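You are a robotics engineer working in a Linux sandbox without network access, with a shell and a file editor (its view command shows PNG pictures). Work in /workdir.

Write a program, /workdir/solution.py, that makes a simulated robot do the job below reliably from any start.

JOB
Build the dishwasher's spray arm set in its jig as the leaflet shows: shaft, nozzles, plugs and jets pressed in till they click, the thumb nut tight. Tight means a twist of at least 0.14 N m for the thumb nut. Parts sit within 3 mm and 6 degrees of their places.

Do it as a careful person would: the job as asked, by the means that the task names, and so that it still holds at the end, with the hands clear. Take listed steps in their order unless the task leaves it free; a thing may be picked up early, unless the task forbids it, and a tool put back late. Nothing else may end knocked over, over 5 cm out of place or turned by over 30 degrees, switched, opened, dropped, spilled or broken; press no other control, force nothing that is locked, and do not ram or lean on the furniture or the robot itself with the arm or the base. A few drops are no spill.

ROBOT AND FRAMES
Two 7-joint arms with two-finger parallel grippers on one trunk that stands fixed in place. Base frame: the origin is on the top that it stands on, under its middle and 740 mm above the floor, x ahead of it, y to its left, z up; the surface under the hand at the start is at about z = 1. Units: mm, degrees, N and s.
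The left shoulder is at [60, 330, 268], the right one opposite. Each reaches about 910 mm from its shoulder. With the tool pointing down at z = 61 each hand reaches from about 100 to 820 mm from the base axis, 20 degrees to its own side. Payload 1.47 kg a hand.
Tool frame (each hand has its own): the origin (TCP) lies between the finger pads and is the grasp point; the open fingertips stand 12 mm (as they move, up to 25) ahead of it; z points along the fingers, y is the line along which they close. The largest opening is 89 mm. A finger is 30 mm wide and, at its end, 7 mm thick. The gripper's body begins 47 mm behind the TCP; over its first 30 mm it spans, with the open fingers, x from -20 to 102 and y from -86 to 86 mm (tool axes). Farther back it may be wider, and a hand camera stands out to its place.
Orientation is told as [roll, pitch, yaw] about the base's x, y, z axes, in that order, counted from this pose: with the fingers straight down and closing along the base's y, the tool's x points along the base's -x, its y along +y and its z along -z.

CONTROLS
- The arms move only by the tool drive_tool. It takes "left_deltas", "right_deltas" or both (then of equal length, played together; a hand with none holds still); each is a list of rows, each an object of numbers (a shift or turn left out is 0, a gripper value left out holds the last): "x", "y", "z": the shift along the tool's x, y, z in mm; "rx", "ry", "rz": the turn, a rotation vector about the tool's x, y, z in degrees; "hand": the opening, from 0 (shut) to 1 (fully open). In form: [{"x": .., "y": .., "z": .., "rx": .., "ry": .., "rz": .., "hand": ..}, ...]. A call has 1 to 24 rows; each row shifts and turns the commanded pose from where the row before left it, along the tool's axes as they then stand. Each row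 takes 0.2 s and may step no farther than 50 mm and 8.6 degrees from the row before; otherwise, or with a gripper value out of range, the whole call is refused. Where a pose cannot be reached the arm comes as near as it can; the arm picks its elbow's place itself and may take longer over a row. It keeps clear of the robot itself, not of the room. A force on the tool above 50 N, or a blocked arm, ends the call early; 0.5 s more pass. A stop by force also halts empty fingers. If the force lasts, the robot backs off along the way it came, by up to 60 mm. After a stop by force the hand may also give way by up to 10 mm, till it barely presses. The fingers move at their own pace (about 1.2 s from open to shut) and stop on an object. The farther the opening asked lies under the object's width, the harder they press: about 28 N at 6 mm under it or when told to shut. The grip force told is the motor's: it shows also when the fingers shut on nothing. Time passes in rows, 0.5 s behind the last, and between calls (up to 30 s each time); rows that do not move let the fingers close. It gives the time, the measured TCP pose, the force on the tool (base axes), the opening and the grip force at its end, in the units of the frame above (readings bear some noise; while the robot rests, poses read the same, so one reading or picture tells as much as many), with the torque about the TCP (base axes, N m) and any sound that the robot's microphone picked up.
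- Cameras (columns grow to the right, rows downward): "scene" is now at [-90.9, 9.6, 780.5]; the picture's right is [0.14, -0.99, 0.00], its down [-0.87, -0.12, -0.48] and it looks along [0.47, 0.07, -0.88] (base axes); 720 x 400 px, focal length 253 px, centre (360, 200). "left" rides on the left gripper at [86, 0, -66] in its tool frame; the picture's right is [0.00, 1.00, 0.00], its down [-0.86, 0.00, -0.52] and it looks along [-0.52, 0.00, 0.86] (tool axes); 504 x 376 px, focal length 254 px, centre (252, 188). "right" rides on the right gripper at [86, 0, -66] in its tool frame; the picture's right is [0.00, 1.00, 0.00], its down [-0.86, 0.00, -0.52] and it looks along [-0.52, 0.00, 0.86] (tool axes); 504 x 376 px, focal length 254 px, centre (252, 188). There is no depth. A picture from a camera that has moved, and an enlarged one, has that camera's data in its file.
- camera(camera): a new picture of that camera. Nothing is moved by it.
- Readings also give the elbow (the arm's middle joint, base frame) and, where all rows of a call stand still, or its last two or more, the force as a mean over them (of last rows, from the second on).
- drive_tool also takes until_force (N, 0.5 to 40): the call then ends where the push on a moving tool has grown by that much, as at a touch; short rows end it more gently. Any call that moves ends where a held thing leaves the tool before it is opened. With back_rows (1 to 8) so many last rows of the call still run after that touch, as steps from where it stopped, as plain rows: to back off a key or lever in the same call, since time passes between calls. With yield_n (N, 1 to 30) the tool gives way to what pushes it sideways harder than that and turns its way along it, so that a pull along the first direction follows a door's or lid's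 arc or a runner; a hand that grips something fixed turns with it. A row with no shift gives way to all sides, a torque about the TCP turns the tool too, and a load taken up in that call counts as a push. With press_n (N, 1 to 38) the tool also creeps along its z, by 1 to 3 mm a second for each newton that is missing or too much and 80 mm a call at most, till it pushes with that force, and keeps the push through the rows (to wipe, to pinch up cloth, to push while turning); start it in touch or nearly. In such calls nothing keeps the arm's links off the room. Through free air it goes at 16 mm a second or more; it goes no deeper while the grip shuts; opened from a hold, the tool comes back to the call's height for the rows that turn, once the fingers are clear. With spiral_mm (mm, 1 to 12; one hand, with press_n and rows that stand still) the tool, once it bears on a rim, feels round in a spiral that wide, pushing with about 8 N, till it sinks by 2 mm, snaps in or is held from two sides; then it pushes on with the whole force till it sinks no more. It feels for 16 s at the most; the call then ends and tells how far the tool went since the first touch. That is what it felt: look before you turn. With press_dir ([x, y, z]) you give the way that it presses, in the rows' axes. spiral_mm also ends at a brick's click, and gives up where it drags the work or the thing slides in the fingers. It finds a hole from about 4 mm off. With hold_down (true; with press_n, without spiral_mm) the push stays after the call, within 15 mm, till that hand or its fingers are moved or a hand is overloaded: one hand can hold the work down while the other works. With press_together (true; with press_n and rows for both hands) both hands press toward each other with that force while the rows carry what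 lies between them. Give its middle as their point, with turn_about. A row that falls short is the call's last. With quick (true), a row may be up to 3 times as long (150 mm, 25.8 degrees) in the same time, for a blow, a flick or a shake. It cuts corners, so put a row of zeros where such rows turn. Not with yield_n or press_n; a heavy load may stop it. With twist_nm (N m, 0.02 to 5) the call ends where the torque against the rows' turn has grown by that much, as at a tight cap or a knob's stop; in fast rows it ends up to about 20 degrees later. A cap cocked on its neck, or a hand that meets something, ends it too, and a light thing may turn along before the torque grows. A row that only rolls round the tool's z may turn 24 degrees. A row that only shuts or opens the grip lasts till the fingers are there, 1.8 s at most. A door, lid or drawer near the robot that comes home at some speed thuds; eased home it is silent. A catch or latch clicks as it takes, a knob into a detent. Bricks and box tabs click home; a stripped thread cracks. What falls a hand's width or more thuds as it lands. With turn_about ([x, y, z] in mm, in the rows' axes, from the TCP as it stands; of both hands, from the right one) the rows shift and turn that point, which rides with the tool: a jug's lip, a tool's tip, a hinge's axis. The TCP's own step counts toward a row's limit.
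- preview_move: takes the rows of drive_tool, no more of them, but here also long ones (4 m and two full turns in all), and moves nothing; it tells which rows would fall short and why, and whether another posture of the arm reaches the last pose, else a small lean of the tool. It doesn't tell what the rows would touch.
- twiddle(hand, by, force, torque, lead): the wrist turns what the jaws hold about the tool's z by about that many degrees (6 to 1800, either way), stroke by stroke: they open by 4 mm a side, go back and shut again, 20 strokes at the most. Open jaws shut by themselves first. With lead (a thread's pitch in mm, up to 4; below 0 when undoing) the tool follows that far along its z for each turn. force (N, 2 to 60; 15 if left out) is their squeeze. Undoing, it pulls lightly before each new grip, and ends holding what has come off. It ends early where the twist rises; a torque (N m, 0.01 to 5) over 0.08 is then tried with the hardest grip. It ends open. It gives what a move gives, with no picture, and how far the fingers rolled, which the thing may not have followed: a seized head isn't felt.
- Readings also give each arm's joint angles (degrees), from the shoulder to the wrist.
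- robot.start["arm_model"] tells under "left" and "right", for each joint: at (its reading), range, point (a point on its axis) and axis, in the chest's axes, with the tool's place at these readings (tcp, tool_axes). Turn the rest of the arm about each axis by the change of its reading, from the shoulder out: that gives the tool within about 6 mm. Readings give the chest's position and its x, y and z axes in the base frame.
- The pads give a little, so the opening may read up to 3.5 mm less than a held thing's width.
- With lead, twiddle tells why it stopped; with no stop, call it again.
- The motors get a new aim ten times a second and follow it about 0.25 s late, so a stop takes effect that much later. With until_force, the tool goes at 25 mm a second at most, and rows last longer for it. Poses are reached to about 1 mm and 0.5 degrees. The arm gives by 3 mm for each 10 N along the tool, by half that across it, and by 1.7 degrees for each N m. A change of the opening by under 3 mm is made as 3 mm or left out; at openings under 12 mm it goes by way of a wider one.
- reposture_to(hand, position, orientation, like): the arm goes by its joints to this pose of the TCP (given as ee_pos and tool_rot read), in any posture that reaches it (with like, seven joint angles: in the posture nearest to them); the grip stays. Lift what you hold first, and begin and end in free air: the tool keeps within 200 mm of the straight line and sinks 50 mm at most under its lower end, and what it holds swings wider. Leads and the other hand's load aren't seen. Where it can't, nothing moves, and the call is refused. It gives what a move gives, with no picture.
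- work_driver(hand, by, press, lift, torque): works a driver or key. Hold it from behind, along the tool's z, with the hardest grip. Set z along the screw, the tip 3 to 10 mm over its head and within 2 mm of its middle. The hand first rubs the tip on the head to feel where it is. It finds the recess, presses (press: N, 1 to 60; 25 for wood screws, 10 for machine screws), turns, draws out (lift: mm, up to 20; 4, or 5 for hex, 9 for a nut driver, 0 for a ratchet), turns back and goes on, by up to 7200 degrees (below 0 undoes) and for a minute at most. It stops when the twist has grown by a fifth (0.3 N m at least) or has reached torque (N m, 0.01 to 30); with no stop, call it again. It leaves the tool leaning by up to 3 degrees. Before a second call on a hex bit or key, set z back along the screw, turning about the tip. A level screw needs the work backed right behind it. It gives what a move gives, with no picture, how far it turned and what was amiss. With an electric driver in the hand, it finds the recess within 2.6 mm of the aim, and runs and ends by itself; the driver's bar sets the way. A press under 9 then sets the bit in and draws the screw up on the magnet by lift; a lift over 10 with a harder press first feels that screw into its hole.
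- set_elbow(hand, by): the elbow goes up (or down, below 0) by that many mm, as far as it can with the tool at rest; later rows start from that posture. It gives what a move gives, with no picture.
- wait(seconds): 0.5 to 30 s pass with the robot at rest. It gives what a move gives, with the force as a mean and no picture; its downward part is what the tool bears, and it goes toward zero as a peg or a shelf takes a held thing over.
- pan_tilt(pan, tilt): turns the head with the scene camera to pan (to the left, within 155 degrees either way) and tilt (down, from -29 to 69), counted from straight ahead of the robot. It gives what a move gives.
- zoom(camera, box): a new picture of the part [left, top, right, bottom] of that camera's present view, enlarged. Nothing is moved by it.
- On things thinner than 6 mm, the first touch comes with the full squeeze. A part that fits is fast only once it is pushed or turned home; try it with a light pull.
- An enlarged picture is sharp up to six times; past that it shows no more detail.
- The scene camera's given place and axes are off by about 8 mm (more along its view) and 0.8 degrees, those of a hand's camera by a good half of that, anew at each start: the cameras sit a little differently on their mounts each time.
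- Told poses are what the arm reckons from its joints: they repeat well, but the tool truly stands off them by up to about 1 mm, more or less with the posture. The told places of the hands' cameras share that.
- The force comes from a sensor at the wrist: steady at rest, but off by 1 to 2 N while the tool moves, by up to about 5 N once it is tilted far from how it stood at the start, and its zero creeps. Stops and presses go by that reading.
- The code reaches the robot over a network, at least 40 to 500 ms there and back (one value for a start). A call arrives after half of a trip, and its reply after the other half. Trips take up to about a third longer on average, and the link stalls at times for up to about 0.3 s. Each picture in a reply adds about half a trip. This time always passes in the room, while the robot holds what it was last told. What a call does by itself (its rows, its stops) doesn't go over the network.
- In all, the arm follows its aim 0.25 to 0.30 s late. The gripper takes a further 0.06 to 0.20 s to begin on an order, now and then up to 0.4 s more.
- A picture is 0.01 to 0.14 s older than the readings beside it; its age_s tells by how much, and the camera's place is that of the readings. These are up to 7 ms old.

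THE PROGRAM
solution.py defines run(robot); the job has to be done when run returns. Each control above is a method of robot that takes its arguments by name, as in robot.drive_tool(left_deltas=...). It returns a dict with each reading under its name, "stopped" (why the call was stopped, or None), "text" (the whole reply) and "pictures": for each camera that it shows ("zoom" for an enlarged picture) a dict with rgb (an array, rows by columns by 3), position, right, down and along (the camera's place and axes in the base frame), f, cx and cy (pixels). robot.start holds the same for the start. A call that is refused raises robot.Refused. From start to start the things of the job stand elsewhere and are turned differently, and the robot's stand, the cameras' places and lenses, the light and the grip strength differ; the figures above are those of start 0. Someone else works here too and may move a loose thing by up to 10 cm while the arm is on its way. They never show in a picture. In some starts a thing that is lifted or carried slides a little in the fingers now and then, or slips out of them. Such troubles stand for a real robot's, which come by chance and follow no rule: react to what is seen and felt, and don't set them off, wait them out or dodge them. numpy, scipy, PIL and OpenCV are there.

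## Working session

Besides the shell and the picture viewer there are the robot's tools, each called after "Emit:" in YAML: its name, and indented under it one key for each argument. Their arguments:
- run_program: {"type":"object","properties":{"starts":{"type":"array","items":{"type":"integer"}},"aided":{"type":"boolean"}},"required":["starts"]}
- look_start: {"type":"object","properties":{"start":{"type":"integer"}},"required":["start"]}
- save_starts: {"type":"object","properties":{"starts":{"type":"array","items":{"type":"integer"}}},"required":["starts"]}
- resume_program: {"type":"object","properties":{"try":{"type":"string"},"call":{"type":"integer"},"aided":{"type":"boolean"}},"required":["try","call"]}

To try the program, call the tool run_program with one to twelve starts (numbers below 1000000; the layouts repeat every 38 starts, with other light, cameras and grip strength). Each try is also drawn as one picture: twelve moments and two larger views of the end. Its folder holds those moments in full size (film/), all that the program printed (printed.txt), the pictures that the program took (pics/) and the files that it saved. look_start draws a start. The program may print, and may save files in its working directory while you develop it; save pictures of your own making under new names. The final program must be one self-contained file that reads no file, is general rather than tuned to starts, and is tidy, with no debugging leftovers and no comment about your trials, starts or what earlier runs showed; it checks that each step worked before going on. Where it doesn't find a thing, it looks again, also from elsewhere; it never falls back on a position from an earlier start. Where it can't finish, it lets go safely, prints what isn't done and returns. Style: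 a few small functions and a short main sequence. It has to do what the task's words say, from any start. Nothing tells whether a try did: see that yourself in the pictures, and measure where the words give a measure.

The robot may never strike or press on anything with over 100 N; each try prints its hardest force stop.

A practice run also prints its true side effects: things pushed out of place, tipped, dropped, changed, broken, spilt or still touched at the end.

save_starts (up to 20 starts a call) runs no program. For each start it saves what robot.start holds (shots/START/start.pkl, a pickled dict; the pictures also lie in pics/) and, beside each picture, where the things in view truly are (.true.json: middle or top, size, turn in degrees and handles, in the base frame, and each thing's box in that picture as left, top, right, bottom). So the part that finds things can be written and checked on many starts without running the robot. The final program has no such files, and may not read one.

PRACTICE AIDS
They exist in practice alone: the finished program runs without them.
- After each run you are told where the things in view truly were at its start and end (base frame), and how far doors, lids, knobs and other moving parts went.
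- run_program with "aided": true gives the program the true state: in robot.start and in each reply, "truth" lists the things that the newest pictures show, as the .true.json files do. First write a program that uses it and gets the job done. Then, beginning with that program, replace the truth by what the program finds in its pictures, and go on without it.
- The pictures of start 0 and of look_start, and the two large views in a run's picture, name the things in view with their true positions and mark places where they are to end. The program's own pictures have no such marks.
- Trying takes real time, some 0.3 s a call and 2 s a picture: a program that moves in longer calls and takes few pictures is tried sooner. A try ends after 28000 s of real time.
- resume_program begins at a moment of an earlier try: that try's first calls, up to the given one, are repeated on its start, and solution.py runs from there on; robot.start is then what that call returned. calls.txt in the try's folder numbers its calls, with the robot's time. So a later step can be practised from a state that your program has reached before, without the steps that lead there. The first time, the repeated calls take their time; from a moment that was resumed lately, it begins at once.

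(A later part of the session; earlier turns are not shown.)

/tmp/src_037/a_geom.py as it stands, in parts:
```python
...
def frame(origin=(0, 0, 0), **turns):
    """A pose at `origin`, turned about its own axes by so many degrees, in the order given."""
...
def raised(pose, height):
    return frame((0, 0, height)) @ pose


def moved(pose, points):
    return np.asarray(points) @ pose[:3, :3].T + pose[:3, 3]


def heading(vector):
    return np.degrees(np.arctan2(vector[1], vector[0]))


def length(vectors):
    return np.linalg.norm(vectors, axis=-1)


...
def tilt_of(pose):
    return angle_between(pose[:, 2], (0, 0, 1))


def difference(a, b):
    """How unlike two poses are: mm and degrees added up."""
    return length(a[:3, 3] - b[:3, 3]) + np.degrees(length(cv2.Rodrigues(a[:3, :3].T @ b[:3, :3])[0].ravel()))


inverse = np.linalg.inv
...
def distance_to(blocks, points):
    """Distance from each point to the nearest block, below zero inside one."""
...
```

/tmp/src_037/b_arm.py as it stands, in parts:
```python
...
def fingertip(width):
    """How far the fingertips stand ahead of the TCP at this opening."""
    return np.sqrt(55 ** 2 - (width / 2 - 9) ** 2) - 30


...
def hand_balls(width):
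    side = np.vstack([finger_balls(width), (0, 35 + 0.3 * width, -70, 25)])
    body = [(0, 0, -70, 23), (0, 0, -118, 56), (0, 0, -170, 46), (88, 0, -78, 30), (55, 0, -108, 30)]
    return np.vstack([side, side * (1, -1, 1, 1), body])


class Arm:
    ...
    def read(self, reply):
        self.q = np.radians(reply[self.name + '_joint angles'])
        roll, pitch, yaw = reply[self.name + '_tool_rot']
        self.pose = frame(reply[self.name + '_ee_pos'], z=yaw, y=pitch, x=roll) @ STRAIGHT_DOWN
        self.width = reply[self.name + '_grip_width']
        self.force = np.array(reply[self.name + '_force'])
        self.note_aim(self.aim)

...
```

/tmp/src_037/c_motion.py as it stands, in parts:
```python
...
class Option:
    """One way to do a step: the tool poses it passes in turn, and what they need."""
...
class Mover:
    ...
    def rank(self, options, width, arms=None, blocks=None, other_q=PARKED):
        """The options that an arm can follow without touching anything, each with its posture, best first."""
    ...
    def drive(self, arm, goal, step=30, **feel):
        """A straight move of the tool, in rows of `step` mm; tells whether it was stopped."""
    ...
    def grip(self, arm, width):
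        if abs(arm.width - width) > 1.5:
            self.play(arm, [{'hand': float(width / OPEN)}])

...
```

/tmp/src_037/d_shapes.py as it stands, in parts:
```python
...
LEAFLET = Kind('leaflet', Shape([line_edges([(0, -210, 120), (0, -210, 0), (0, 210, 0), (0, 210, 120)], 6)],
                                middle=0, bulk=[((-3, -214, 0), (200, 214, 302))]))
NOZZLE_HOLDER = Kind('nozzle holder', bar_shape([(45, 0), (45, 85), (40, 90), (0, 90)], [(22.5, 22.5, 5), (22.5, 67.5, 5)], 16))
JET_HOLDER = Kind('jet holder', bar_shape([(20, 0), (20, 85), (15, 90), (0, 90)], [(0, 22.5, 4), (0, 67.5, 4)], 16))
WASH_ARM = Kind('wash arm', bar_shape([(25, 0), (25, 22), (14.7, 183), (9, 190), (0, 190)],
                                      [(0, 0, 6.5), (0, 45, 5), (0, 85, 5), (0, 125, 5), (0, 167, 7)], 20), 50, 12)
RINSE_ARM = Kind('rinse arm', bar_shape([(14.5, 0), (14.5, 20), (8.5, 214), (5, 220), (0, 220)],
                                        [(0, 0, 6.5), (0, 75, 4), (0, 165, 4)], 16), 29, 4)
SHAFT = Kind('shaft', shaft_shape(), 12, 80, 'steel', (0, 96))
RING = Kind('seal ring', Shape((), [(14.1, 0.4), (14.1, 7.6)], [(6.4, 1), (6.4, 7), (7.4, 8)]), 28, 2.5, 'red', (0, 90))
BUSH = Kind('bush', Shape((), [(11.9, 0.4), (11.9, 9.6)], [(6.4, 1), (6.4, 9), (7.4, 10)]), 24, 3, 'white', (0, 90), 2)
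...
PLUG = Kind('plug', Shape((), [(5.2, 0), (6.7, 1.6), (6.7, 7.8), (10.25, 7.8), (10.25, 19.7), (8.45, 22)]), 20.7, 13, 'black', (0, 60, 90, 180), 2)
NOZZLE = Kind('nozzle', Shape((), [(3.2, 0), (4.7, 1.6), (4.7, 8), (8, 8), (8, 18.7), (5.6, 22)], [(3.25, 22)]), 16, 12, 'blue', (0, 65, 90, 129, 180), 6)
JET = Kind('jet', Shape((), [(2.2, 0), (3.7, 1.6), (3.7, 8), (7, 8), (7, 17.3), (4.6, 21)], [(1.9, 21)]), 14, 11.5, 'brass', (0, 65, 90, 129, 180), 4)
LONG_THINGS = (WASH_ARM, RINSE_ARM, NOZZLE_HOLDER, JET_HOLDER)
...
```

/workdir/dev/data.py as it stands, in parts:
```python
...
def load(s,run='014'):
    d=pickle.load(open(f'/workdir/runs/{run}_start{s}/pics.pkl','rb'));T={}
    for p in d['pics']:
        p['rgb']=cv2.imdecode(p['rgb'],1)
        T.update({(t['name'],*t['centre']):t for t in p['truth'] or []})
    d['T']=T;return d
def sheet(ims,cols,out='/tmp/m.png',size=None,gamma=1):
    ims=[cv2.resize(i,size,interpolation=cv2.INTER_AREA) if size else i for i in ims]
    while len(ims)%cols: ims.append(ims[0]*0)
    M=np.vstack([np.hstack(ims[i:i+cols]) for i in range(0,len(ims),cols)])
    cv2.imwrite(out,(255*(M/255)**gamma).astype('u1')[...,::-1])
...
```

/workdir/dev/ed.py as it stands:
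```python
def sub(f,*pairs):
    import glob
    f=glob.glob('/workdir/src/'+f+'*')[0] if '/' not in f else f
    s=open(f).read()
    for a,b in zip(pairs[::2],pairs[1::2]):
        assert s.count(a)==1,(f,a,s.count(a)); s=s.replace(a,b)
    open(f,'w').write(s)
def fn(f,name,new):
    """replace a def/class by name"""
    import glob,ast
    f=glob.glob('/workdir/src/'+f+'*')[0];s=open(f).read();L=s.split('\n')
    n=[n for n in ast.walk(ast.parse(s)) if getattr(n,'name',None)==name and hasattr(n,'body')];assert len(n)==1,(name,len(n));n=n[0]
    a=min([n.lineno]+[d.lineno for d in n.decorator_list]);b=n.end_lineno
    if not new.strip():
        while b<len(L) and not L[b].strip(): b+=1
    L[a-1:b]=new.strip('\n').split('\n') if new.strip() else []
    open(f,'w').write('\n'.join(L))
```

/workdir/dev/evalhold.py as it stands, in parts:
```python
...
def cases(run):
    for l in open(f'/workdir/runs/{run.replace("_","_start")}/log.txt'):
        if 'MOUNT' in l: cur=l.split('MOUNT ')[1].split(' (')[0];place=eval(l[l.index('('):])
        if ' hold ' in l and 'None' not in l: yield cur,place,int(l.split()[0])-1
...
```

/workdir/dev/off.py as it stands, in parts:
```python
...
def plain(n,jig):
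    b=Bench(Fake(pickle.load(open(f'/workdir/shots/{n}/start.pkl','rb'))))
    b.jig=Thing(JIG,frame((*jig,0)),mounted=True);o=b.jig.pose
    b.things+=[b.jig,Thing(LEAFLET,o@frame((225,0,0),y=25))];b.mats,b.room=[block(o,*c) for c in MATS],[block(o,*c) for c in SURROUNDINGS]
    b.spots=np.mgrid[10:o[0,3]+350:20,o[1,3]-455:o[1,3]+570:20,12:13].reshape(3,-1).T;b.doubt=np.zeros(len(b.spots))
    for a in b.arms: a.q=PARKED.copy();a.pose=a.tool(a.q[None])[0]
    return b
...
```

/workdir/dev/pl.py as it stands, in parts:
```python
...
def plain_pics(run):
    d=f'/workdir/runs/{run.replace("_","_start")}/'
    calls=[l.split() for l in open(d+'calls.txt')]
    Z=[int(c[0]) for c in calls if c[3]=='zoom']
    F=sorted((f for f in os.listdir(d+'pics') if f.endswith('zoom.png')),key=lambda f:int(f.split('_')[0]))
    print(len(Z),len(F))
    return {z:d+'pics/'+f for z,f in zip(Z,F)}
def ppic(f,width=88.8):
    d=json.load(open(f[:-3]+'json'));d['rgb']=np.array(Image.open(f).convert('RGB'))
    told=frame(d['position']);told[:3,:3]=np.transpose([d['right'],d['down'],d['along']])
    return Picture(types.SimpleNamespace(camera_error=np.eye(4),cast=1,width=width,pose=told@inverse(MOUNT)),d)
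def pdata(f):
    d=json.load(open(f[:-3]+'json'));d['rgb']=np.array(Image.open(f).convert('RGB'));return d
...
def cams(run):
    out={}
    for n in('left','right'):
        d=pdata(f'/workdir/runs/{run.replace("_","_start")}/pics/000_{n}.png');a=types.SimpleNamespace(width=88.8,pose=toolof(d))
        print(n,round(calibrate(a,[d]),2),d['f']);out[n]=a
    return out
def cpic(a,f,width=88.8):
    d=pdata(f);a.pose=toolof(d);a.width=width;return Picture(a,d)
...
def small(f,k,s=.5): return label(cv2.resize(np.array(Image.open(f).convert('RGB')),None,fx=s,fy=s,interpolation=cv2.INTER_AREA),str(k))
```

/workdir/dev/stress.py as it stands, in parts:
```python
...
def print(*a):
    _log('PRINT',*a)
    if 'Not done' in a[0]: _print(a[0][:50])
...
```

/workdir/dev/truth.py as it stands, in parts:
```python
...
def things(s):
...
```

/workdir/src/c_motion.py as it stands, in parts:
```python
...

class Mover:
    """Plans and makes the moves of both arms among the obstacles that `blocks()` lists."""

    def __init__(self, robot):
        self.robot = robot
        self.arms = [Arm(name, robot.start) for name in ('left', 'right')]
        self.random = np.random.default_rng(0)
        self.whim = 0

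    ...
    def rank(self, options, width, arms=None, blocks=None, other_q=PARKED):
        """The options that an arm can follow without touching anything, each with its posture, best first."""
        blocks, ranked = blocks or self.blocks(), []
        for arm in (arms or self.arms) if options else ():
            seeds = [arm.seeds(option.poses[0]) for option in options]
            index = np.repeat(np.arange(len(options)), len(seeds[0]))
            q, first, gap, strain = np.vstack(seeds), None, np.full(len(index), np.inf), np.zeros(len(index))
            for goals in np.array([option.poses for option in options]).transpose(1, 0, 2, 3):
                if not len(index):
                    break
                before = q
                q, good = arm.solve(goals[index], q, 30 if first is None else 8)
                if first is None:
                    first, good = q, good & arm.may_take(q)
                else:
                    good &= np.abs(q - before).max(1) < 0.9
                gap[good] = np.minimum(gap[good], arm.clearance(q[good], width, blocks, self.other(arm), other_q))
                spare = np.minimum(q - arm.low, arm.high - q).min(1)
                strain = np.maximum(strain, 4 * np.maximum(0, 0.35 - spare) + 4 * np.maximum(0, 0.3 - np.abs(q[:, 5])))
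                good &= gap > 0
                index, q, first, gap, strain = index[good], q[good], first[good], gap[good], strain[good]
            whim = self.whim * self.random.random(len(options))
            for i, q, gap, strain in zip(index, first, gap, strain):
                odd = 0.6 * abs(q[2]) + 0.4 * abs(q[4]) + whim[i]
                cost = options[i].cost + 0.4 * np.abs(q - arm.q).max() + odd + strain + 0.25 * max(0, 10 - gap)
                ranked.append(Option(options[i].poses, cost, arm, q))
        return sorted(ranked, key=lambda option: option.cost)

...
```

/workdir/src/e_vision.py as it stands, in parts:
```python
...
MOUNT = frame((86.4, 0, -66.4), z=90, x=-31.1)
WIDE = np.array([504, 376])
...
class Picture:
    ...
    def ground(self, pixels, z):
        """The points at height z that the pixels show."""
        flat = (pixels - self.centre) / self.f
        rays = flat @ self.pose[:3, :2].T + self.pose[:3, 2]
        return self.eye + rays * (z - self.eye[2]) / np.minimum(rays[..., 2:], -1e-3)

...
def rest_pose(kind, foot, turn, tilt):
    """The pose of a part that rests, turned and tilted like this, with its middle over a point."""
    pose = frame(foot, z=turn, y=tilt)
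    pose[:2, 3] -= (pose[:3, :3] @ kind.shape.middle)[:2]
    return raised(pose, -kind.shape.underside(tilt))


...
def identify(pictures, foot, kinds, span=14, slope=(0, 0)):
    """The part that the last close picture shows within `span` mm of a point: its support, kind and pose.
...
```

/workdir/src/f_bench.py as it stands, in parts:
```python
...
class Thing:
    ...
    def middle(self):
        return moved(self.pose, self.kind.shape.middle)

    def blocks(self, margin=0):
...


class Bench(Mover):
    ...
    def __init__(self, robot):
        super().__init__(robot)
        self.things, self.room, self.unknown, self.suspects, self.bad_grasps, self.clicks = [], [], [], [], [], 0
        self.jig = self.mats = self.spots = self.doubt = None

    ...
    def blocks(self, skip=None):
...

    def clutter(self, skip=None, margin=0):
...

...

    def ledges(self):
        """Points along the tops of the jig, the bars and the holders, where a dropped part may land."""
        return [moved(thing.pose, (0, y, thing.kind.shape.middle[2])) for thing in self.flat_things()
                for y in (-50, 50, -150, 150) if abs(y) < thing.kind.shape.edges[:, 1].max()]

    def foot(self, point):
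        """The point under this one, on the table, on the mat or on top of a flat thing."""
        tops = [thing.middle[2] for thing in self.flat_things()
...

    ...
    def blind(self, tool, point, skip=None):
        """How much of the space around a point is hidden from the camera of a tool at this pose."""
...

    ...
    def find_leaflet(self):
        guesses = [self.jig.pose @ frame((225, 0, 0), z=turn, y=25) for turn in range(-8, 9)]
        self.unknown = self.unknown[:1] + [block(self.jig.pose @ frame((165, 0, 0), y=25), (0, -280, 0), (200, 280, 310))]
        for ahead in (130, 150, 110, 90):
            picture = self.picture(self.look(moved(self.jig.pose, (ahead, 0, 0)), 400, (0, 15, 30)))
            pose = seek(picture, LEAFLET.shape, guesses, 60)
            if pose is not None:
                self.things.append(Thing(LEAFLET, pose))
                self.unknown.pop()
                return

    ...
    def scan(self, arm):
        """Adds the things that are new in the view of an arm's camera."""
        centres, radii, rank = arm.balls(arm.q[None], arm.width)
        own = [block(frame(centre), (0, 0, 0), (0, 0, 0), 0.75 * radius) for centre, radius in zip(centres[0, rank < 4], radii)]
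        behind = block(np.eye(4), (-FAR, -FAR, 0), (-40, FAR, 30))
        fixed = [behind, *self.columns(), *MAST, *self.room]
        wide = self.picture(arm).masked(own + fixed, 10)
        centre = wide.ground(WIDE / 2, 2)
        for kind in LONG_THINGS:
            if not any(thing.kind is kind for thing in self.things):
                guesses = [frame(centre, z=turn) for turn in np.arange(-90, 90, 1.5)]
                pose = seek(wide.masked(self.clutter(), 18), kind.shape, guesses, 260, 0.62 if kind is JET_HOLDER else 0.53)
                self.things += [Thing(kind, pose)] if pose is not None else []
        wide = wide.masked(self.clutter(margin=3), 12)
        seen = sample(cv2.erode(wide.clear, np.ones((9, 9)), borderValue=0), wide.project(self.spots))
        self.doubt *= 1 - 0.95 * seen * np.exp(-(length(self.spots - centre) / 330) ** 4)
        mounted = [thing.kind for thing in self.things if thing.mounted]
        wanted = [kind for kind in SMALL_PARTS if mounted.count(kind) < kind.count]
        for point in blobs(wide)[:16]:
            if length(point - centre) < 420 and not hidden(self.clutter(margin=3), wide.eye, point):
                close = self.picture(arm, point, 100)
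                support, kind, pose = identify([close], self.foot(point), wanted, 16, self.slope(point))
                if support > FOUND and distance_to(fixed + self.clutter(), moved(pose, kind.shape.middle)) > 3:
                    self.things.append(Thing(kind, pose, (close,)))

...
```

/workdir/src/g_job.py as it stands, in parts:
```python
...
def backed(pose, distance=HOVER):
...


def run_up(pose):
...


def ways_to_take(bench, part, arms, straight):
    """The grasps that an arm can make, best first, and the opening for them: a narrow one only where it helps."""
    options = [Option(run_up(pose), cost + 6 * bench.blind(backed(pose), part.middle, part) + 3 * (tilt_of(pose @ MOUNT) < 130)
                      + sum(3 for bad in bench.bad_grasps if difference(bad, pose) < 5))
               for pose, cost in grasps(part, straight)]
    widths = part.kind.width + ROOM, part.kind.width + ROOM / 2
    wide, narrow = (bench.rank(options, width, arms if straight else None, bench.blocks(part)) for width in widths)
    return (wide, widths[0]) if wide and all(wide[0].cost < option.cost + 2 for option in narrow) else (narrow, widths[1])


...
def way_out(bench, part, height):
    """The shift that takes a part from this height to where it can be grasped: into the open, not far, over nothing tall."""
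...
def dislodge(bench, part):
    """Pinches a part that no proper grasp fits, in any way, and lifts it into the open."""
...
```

View /tmp/m1.png

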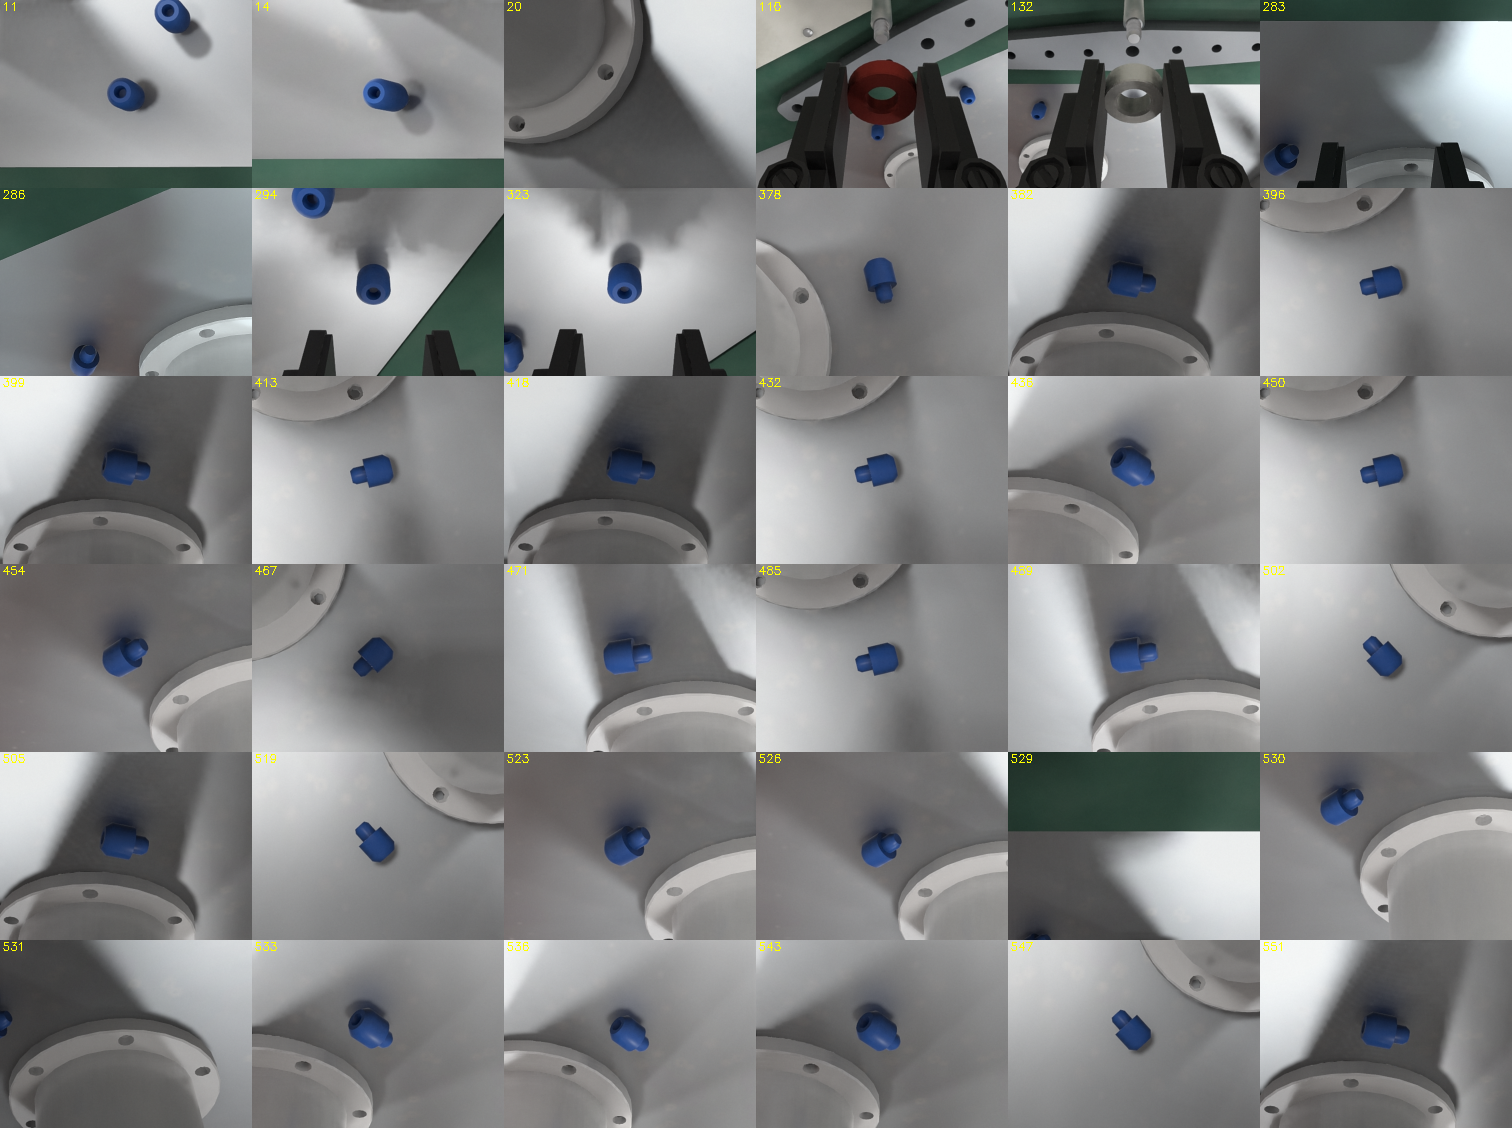

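View /tmp/m.png

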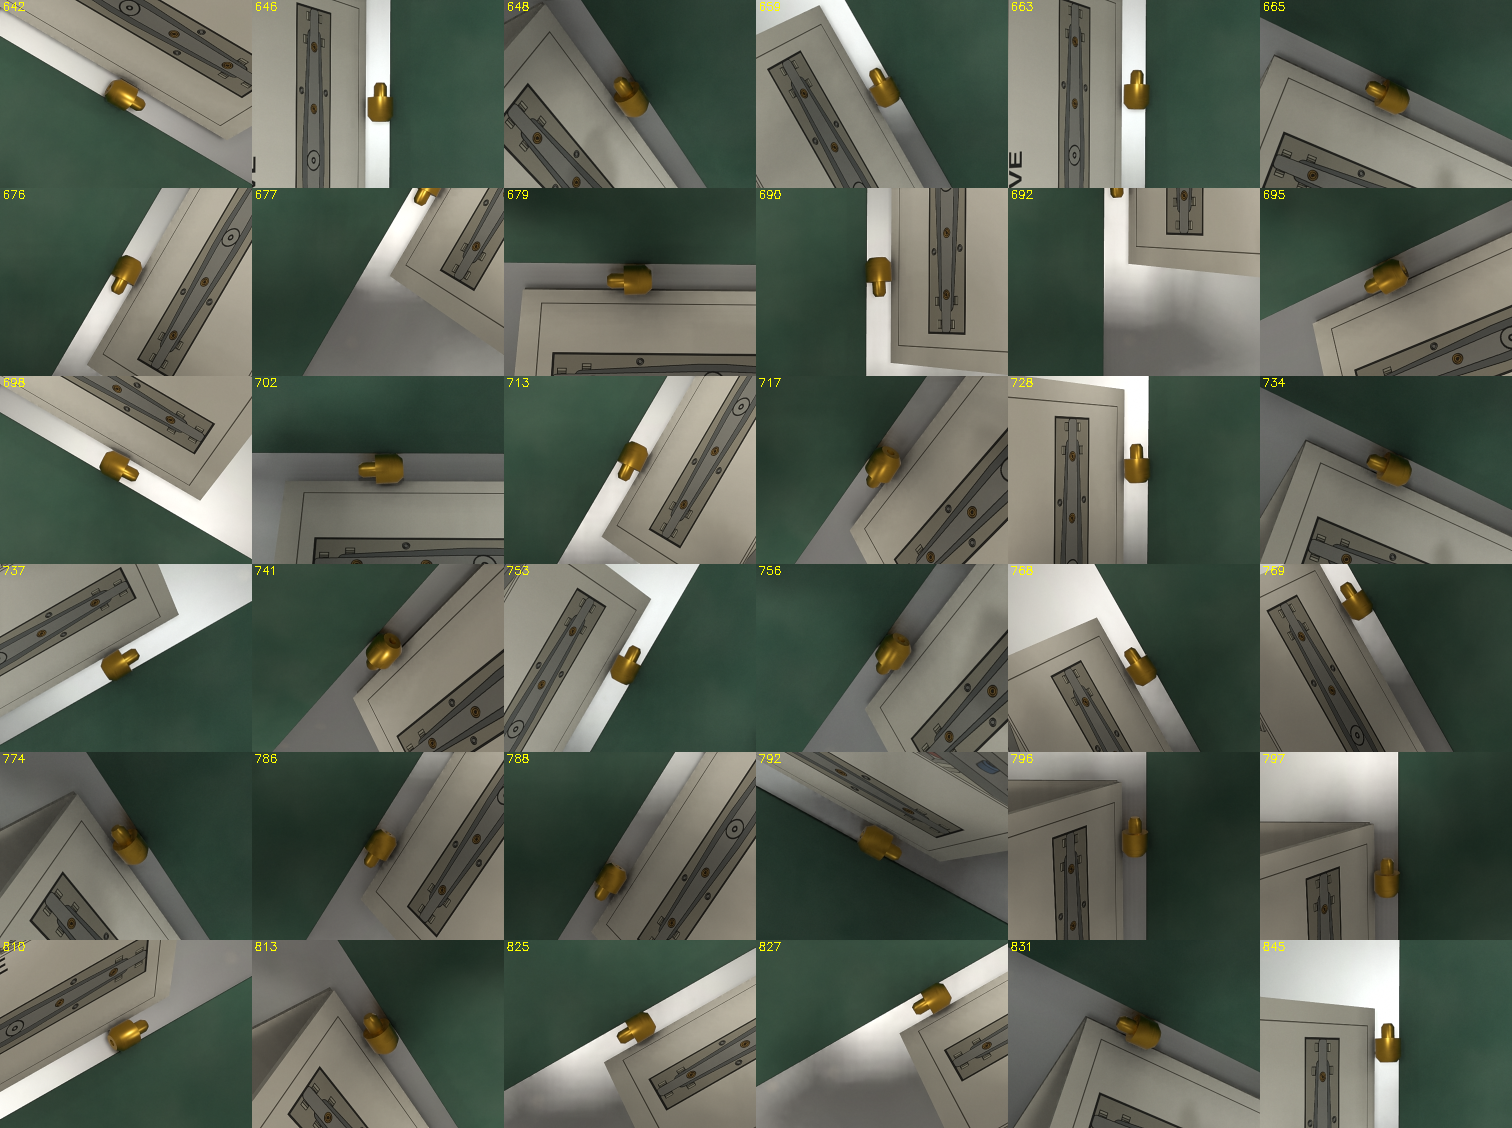

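```bash
cd /workdir && sed -n '376,400p' runs/039_start1013/calls.txt | tr '\n' ';'; echo; sed -n '640,680p' runs/039_start1015/calls.txt | tr '\n' ';'; echo; grep -v -E "s (reposture_to|drive_tool|zoom|camera|wait|twiddle)$" runs/039_start1015/calls.txt | head -30 | cut -c1-150; cat > dev/cases.py <<'E'
exec(open('/workdir/dev/pl.py').read())
def built(jig,leaf=None,level=2):
    b=plain(0,jig)
    if leaf is not None: b.things[1].pose=frame((*leaf,0),y=25)
    def add(k,base,pl): b.things.append(Thing(k,base.pose@frame(pl),mounted=True));return b.things[-1]
    if level:
        sh=add(SHAFT,b.jig,(0,0,14));w=add(WASH_ARM,sh,(0,0,38))
        if level>1: add(RINSE_ARM,sh,(0,0,82))
    b.things+=[Thing(NOZZLE_HOLDER,frame((jig[0]+10,jig[1]+320,2),z=90)),Thing(JET_HOLDER,frame((jig[0]+10,jig[1]-392,2),z=90))]
    return b
class Stop(Exception): pass
def try_dislodge(b,t,n=4):
    b.things.append(t);t0=time.time();w=ways_to_take(b,t,b.arms,False)[0];print(t.kind.name,t.middle.round(),'ways',len(w),round(time.time()-t0,1),'s')
    def begin(r,w):
        print('  dislodge options',len(r),'width',round(w),round(time.time()-t0,1),'s')
        for o in r[:n]: print('    ',o.arm.name,round(o.cost,1),'tip',(moved(o.poses[1],(0,0,fingertip(20)))-t.middle*(1,1,0)).round(),'z',o.poses[1][:3,2].round(2),'y',o.poses[1][:3,1].round(2),'shift',(o.poses[3]-o.poses[2])[:3,3].round())
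        raise Stop
    b.begin=begin
    try: dislodge(b,t)
    except Stop: pass
E
python3 - <<'E'
exec(open('/workdir/dev/cases.py').read())
M=plain_pics('039_1013');C=cams('039_1013')
s,k,pose=identify([cpic(C['left'],M[378])],np.array([123,402,0.]),[NOZZLE],16);print(s,heading(pose[:,2]),tilt_of(pose))
try_dislodge(built((369,230),level=1),Thing(NOZZLE,rest_pose(NOZZLE,(123,402,0),heading(pose[:,2]),90)))
try_dislodge(built((369,30),(557,-20)),Thing(JET,rest_pose(JET,(550,-172,0),90,90)))
M=plain_pics('039_1016');ks=list(M);print(ks)
E
```

```text
376 761.9 s reposture_to;377 762.3 s camera;378 763.6 s zoom;379 764.8 s zoom;380 769.2 s reposture_to;381 771.6 s reposture_to;382 772.2 s zoom;383 780.6 s drive_tool;384 784.4 s reposture_to;385 789.4 s drive_tool;386 791.1 s drive_tool;387 795.1 s drive_tool;388 800.8 s drive_tool;389 804.8 s drive_tool;390 806.5 s drive_tool;391 807.9 s drive_tool;392 810.3 s drive_tool;393 812.6 s reposture_to;394 814.4 s reposture_to;395 814.8 s camera;396 816.0 s zoom;397 820.6 s reposture_to;398 823.2 s reposture_to;399 823.6 s zoom;400 832.4 s drive_tool;
640 1150.0 s reposture_to;641 1150.2 s camera;642 1151.1 s zoom;643 1155.5 s reposture_to;644 1158.1 s reposture_to;645 1158.3 s camera;646 1159.3 s zoom;647 1162.9 s reposture_to;648 1163.1 s zoom;649 1176.8 s drive_tool;650 1179.0 s reposture_to;651 1183.5 s drive_tool;652 1185.0 s drive_tool;653 1186.7 s drive_tool;654 1188.0 s drive_tool;655 1189.2 s drive_tool;656 1191.7 s drive_tool;657 1193.3 s reposture_to;658 1193.5 s camera;659 1194.4 s zoom;660 1195.2 s zoom;661 1197.8 s reposture_to;662 1197.9 s camera;663 1198.9 s zoom;664 1202.4 s reposture_to;665 1202.5 s zoom;666 1216.6 s drive_tool;667 1218.3 s reposture_to;668 1222.8 s drive_tool;669 1224.6 s drive_tool;670 1226.2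 s drive_tool;671 1227.8 s drive_tool;672 1228.9 s drive_tool;673 1233.0 s reposture_to;674 1236.4 s reposture_to;675 1236.6 s camera;676 1237.6 s zoom;677 1238.4 s zoom;678 1241.5 s reposture_to;679 1241.6 s zoom;680 1257.4 s reposture_to;
138 138
left 0.97 254.3
right 0.95 254.3
0.6097921997209464 133.53580327147964 90.13226234851618
nozzle [123. 402.   8.] ways 0 0.4 s
  dislodge options 0 width 31 6.1 s
jet [ 550. -172.    7.] ways 0 0.6 s
  dislodge options 58 width 29 11.1 s
     left 6.8 tip [-11.   0.   2.] z [ 0.  0. -1.] y [0. 1. 0.] shift [-50.   0.   0.]
     left 7.1 tip [-11.   0.   2.] z [ 0.  0. -1.] y [0. 1. 0.] shift [-50.   0.   0.]
     left 7.3 tip [-11.   0.   2.] z [ 0.  0. -1.] y [0. 1. 0.] shift [-50.   0.   0.]
     right 7.4 tip [-11.   0.   2.] z [ 0.  0. -1.] y [0. 1. 0.] shift [-50.   0.   0.]
217 217
[8, 9, 10, 11, 12, 13, 14, 15, 16, 21, 22, 23, 24, 25, 26, 27, 28, 29, 30, 31, 32, 33, 34, 35, 38, 39, 40, 41, 42, 43, 44, 45, 46, 47, 48, 49, 50, 51, 58, 59, 60, 63, 64, 65, 66, 67, 72, 73, 74, 75, 76, 81, 88, 89, 107, 115, 116, 125, 130, 138, 139, 148, 160, 173, 180, 181, 199, 214, 231, 238, 239, 257, 265, 266, 284, 292, 293, 312, 319, 320, 340, 349, 357, 358, 376, 384, 385, 403, 407, 411, 412, 413, 417, 423, 424, 425, 426, 428, 430, 432, 434, 437, 439, 442, 444, 446, 448, 450, 452, 454, 456, 458, 460, 464, 465, 466, 470, 471, 475, 476, 477, 478, 479, 482, 483, 487, 488, 489, 490, 491, 495, 496, 500, 504, 505, 506, 510, 511, 512, 513, 514, 517, 520, 521, 522, 528, 529, 530, 531, 535, 536, 541, 548, 549, 550, 558, 559, 560, 564, 565, 566, 569, 573, 576, 578, 580, 582, 584, 586, 588, 591, 593, 595, 597, 599, 601, 603, 605, 607, 609, 612, 615, 616, 617, 618, 624, 625, 626, 627, 628, 635, 639, 640, 641, 644, 645, 648, 649, 650, 654, 655, 658, 659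, 663, 664, 665, 666, 670, 677, 680, 681, 690, 693, 694, 698, 699, 700]
```

View /workdir/runs/039_start1016/film.png

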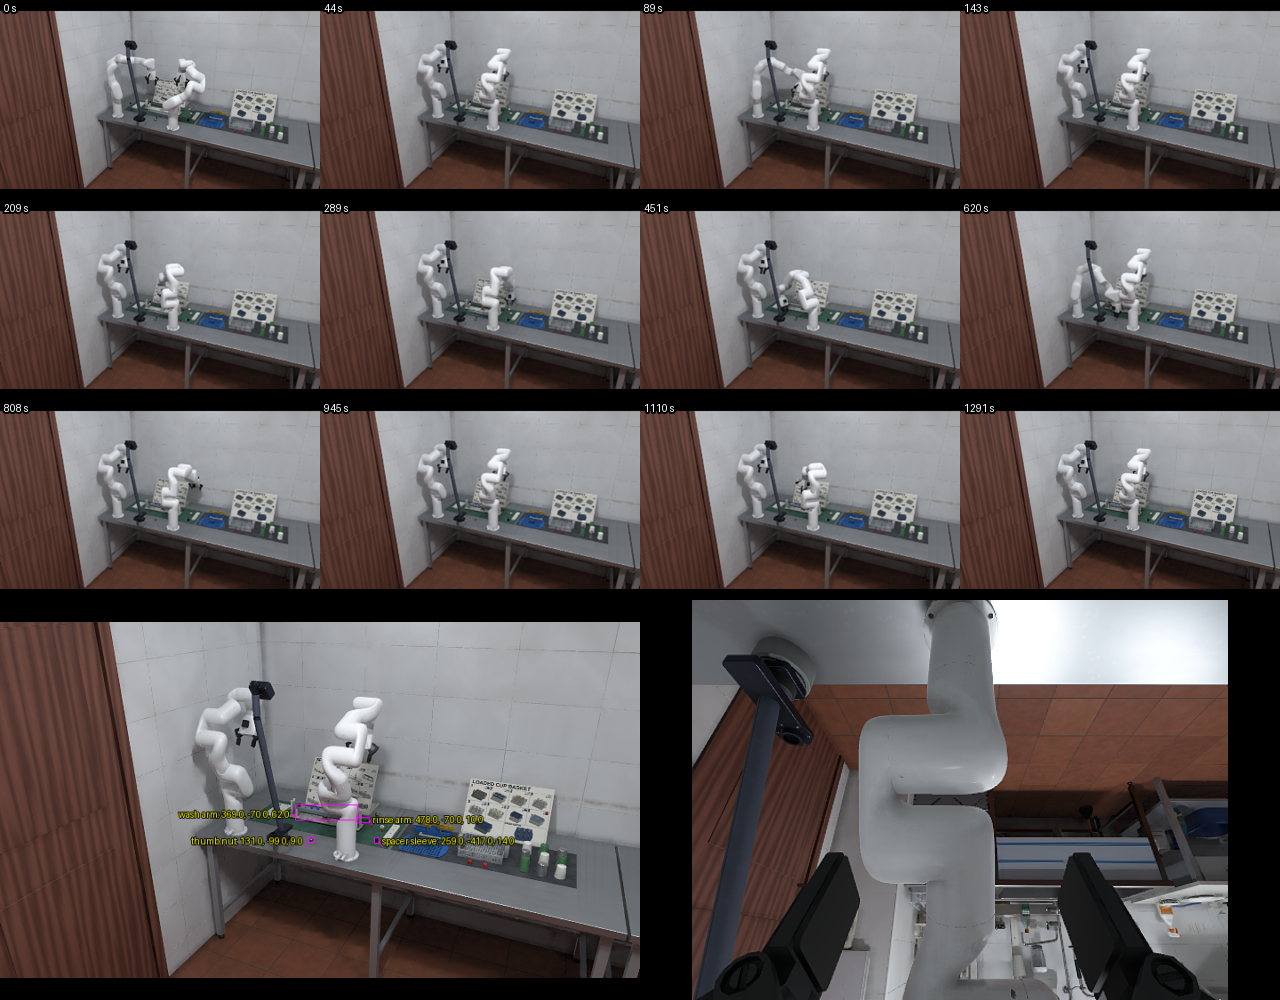

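```bash
cd /workdir && sed -n '400,430p' runs/039_start1016/calls.txt | tr '\n' ';'; python3 - <<'E'
exec(open('/workdir/dev/cases.py').read())
M=plain_pics('039_1016');ims=[]
for k in M:
    if 400<k<440:
        d=pdata(M[k]);p=ppic(M[k]);ims.append(small(M[k],f'{k} {p.ground(WIDE/2,12)[:2].round()}',.6))
sheet(ims,5)
import glob
for f in glob.glob('shots/*/pics/*.true.json')+glob.glob('shots/*/*.true.json'):
    if int(f.split('/')[1])%38==1016%38:
        T=json.load(open(f));T=T if isinstance(T,list) else T.get('things',T);print(f,[t.get('middle') for t in T if 'nozzle' in str(t)[:60]])
E
```

```text
400 758.7 s drive_tool;401 760.8 s reposture_to;402 761.0 s camera;403 762.0 s zoom;404 766.4 s reposture_to;405 768.3 s drive_tool;406 771.9 s reposture_to;407 772.1 s zoom;408 782.6 s reposture_to;409 785.0 s reposture_to;410 785.3 s camera;411 786.3 s zoom;412 787.3 s zoom;413 788.0 s zoom;414 792.7 s reposture_to;415 795.5 s reposture_to;416 795.8 s camera;417 796.8 s zoom;418 801.1 s reposture_to;419 801.4 s camera;420 805.9 s reposture_to;421 808.5 s reposture_to;422 808.7 s camera;423 809.7 s zoom;424 810.5 s zoom;425 811.3 s zoom;426 812.0 s zoom;427 814.8 s reposture_to;428 815.1 s zoom;429 817.8 s reposture_to;430 818.1 s zoom;217 217
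shots/28/pics/000_scene.true.json [None, None]
shots/28/pics/000_right.true.json [None, None]
shots/28/pics/000_left.true.json [None, None]
```

View /tmp/m.png

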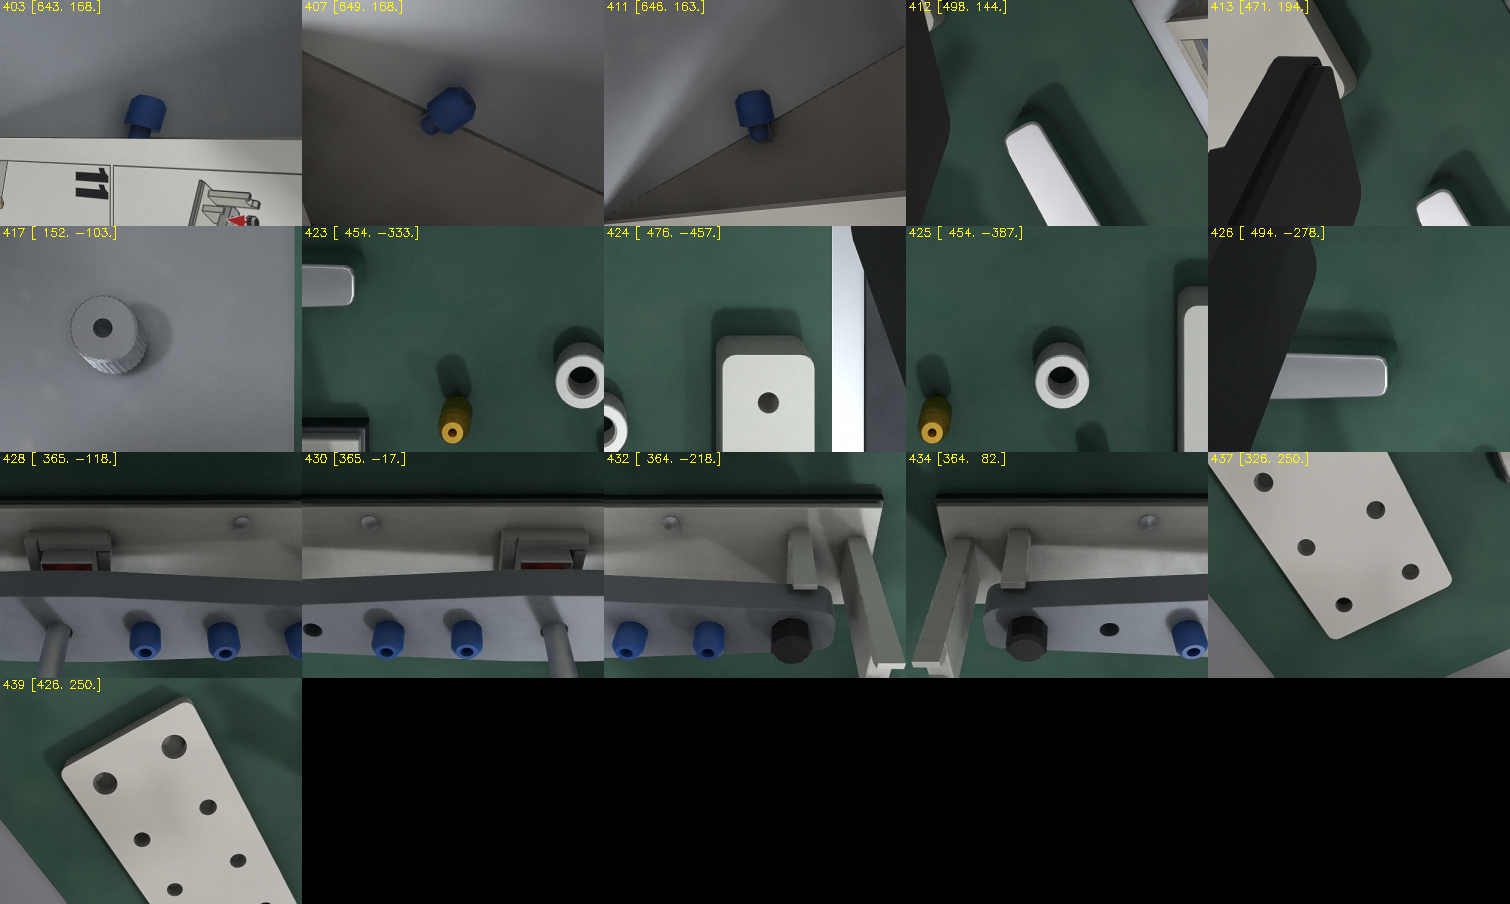

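```bash
cd /workdir && python3 - <<'E'
exec(open('dev/ed.py').read())
fn('g_','dislodge','''
def pinches(part, floor, top):
    """Tool poses that get some hold on a part that stands from the point `floor` up to the height `top`, with their costs."""
    turns = (90, 270) if part.kind is SHAFT else (0, 180) if part.kind in LONG_THINGS else range(0, 360, 15)
    for turn, aside, lean, high in itertools.product(turns, (0, -6, 6, -11, 11), (0, 16, 31, -20, -40, -60), (0, 1)):
        pad = frame((*floor[:2], max(floor[2] + 7.5 + abs(lean) / 8, high * (top + 2))), z=heading(part.pose[:, 1]) + turn)
        pad = pad @ frame((aside, 0, 0), y=lean, x=180)
        beyond = moved(inverse(pad), part.middle)[2]
        if beyond < 14:
            yield (pad @ frame((0, 0, 5 - fingertip(20))),
                   abs(aside) / 3 + abs(lean) / 20 + 3 * high + 2 * (turn % 90 > 0) + 1.5 * max(0, beyond - 3))


def dislodge(bench, part):
    """Pinches a part that no proper grasp fits, in any way, and lifts it into the open."""
    points, floor = moved(part.pose, part.kind.shape.edges[:, :3]), bench.foot(part.middle)
    floor[2] = max(floor[2], points[:, 2].min())
    width = 2 * length((points - floor)[:, :2]).max()
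    width = 6 + (part.kind.width if part.kind in LONG_THINGS else 34 if part.kind is SHAFT else width)
    bench.things.remove(part)
    shift = way_out(bench, part, floor[2] - 2)
    options = [Option([backed(pose), pose, backed(pose, 30), frame(shift * (1, 1, 0)) @ raised(pose, 30)], cost + bench.distrust(pose))
               for pose, cost in pinches(part, floor, points[:, 2].max())]
    option = bench.begin(bench.rank(options, width), width)
    arm, (_, pinch, *way) = option.arm, option.poses
    bench.bad_grasps.append(pinch)
    if bench.drive(arm, pinch, 3, until_force=6):
        bench.drive(arm, backed(arm.pose, 1), 3)
    bench.grip(arm, 0)
    for pose in [*way, frame(shift) @ pinch] if arm.width > 3 else ():
        if bench.drive(arm, pose, 2, until_force=8):
            break
    bench.grip(arm, width)
    bench.drive(arm, backed(arm.aim, 30), 20)
''')
sub('g_','''    options = [Option(run_up(pose), cost + 6 * bench.blind(backed(pose), part.middle, part) + 3 * (tilt_of(pose @ MOUNT) < 130)
                      + sum(3 for bad in bench.bad_grasps if difference(bad, pose) < 5))
''','''    options = [Option(run_up(pose), cost + bench.distrust(pose) + 6 * bench.blind(backed(pose), part.middle, part)
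                      + 3 * (tilt_of(pose @ MOUNT) < 130))
''')
sub('f_','''    def ledges(self):''','''    def distrust(self, pose):
        """The added cost of a grasp that was tried in vain before."""
        return sum(3 for bad in self.bad_grasps if difference(bad, pose) < 5)

    def ledges(self):''',"self.jig = self.mats =","self.jig = self.leaflet = self.mats =",
"                self.things.append(Thing(LEAFLET, pose))\n","                self.leaflet = Thing(LEAFLET, pose)\n                self.things.append(self.leaflet)\n",
"distance_to(fixed + self.clutter(), moved(pose, kind.shape.middle)) > 3","distance_to(fixed + self.clutter(self.leaflet), moved(pose, kind.shape.middle)) > 3")
sub('c_','''        blocks, ranked = blocks or self.blocks(), []
''','''        blocks, ranked = blocks or self.blocks(), []
        options = options and [option for option, fits in zip(options, hand_fits(options, width, blocks)) if fits]
''','''class Mover:''','''def hand_fits(options, width, blocks):
    """For each option, whether the hand is clear of the blocks at all its poses."""
    poses, balls = np.array([option.poses for option in options]), hand_balls(width)
    centres = np.einsum('nkab,mb->nkma', poses[..., :3, :3], balls[:, :3]) + poses[..., None, :3, 3]
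    return (distance_to(blocks, centres) > balls[:, 3]).all((1, 2))


class Mover:''')
E
cat > /tmp/cov.py <<'E'
exec(open('/workdir/dev/cases.py').read())
L=lambda k,x,y,h,t=90,z=0:Thing(k,rest_pose(k,(x,y,z),h,t))
cases=[('1013',lambda:built((369,230),level=1),L(NOZZLE,123,402,133)),('1015',lambda:built((369,30),(557,-20)),L(JET,550,-172,90)),
('1016',lambda:built((369,-70),(594,-60),1),L(NOZZLE,645,158,100)),
('flange',lambda:built((369,30)),L(NOZZLE,132,330,90)),('flange-radial',lambda:built((369,30)),L(JET,112,-277,45)),('flange-ring',lambda:built((319,30)),L(RING,115,275,0,0)),
('mast',lambda:built((369,30)),L(NOZZLE,58,5,90)),('leaf-radial',lambda:built((369,30)),L(PLUG,582,60,0)),('leaf-bush',lambda:built((369,30)),L(BUSH,582,-60,0,0)),
('jig-side',lambda:built((369,30)),L(NOZZLE,417,100,90,90,2)),('jig-radial',lambda:built((369,30)),L(JET,318,-60,0,90,2)),('holder',lambda:built((369,30)),L(NOZZLE,380,403,0,90,2)),
('wall',lambda:built((369,30)),L(NOZZLE,730,330,90)),('leaf-up',lambda:built((369,30)),L(NOZZLE,586,100,0,0))]
for n,mk,t in cases[int(sys.argv[1])::2]:
    print(n,end=' ');try_dislodge(mk(),t,1)
E
export OMP_NUM_THREADS=1 OPENBLAS_NUM_THREADS=1; (timeout 200 python3 /tmp/cov.py 0 > /tmp/c0 2>&1 & timeout 200 python3 /tmp/cov.py 1 > /tmp/c1 2>&1; wait); cat /tmp/c0 /tmp/c1; ls dev
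```

```text
1013 nozzle [123. 402.   8.] ways 0 0.4 s
  dislodge options 317 width 31 13.3 s
     left 3.8 tip [-2. -2.  7.] z [-0.4 -0.3 -0.9] y [ 0.7 -0.7  0. ] shift [32. 14.  4.]
1016 nozzle [645. 158.   8.] ways 0 0.0 s
  dislodge options 0 width 31 2.5 s
flange-radial jet [ 112. -277.    7.] ways 0 0.5 s
  dislodge options 21 width 29 16.3 s
     left 20.5 tip [4. 7. 7.] z [-0.3 -0.5 -0.9] y [ 0.9 -0.5  0. ] shift [28. 22.  4.]
mast nozzle [58.  5.  8.] ways 0 0.0 s
  dislodge options 108 width 31 2.5 s
     right 14.2 tip [3. 0. 9.] z [-0.6  0.  -0.8] y [0. 1. 0.] shift [61.  0.  7.]
leaf-bush bush [582. -60.   5.] ways 62 0.7 s
  dislodge options 340 width 30 3.4 s
     left 5.1 tip [-6.  0.  3.] z [ 0.  0. -1.] y [0. 1. 0.] shift [-69.  40.   0.]
jig-radial jet [318. -60.   9.] ways 18 0.2 s
  dislodge options 119 width 29 1.9 s
     left 8.5 tip [-11.  -3.   4.] z [-0.  0. -1.] y [-0.3  1.   0. ] shift [-164.   44.    0.]
wall nozzle [730. 330.   8.] ways 0 0.0 s
  dislodge options 116 width 31 1.8 s
     left 6.7 tip [-5.  0.  5.] z [ 0.3  0.  -1. ] y [0. 1. 0.] shift [-48.  57.   1.]
1015 jet [ 550. -172.    7.] ways 0 0.0 s
  dislodge options 92 width 29 2.7 s
     left 6.8 tip [-11.   0.   2.] z [ 0.  0. -1.] y [0. 1. 0.] shift [-50.   0.   0.]
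flange nozzle [132. 330.   8.] ways 0 0.4 s
  dislodge options 0 width 31 12.7 s
flange-ring seal ring [115. 275.   4.] ways 0 3.7 s
  dislodge options 24 width 34 16.4 s
     right 23.8 tip [ 4. -7.  7.] z [-0.3  0.5 -0.9] y [-0.9 -0.5  0. ] shift [ 49. -43.   4.]
leaf-radial plug [582.  60.  10.] ways 27 0.3 s
  dislodge options 777 width 34 3.1 s
     right 5.0 tip [3. 0. 9.] z [ 0.6 -0.  -0.8] y [-0. -1.  0.] shift [-31.   0.   7.]
jig-side nozzle [417. 100.  10.] ways 0 0.0 s
  dislodge options 819 width 31 4.4 s
     left 4.6 tip [-3.  0.  9.] z [-0.5  0.  -0.9] y [-0. -1.  0.] shift [35.  0.  4.]
holder nozzle [380. 403.  10.] ways 0 0.0 s
  dislodge options 206 width 31 3.3 s
     left 6.2 tip [ 0. 11.  4.] z [ 0. -0. -1.] y [ 1. -0.  0.] shift [ 0. 50.  0.]
leaf-up nozzle [586. 100.  11.] ways 21 0.8 s
  dislodge options 326 width 22 3.2 s
     right 6.6 tip [-11.   0.   2.] z [ 0.  0. -1.] y [0. 1. 0.] shift [-69.  40.   0.]
aims.py
alltruth.py
ba.pkl
ba.py
base0.py
cal.pkl
cases.py
data.py
ed.py
evalaim.py
evalfalse.py
evalhold.py
evalid.py
evalseek.py
fake.py
kin0.py
lg.sh
man0.py
meas.py
mk.sh
near.sh
off.py
pl.py
plates.pkl
presses.py
rec.py
sb.sh
seated.py
slides.py
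st0.py
stress.py
survey0.py
survey1.py
trace.py
track.py
truth.py
vis.py
```

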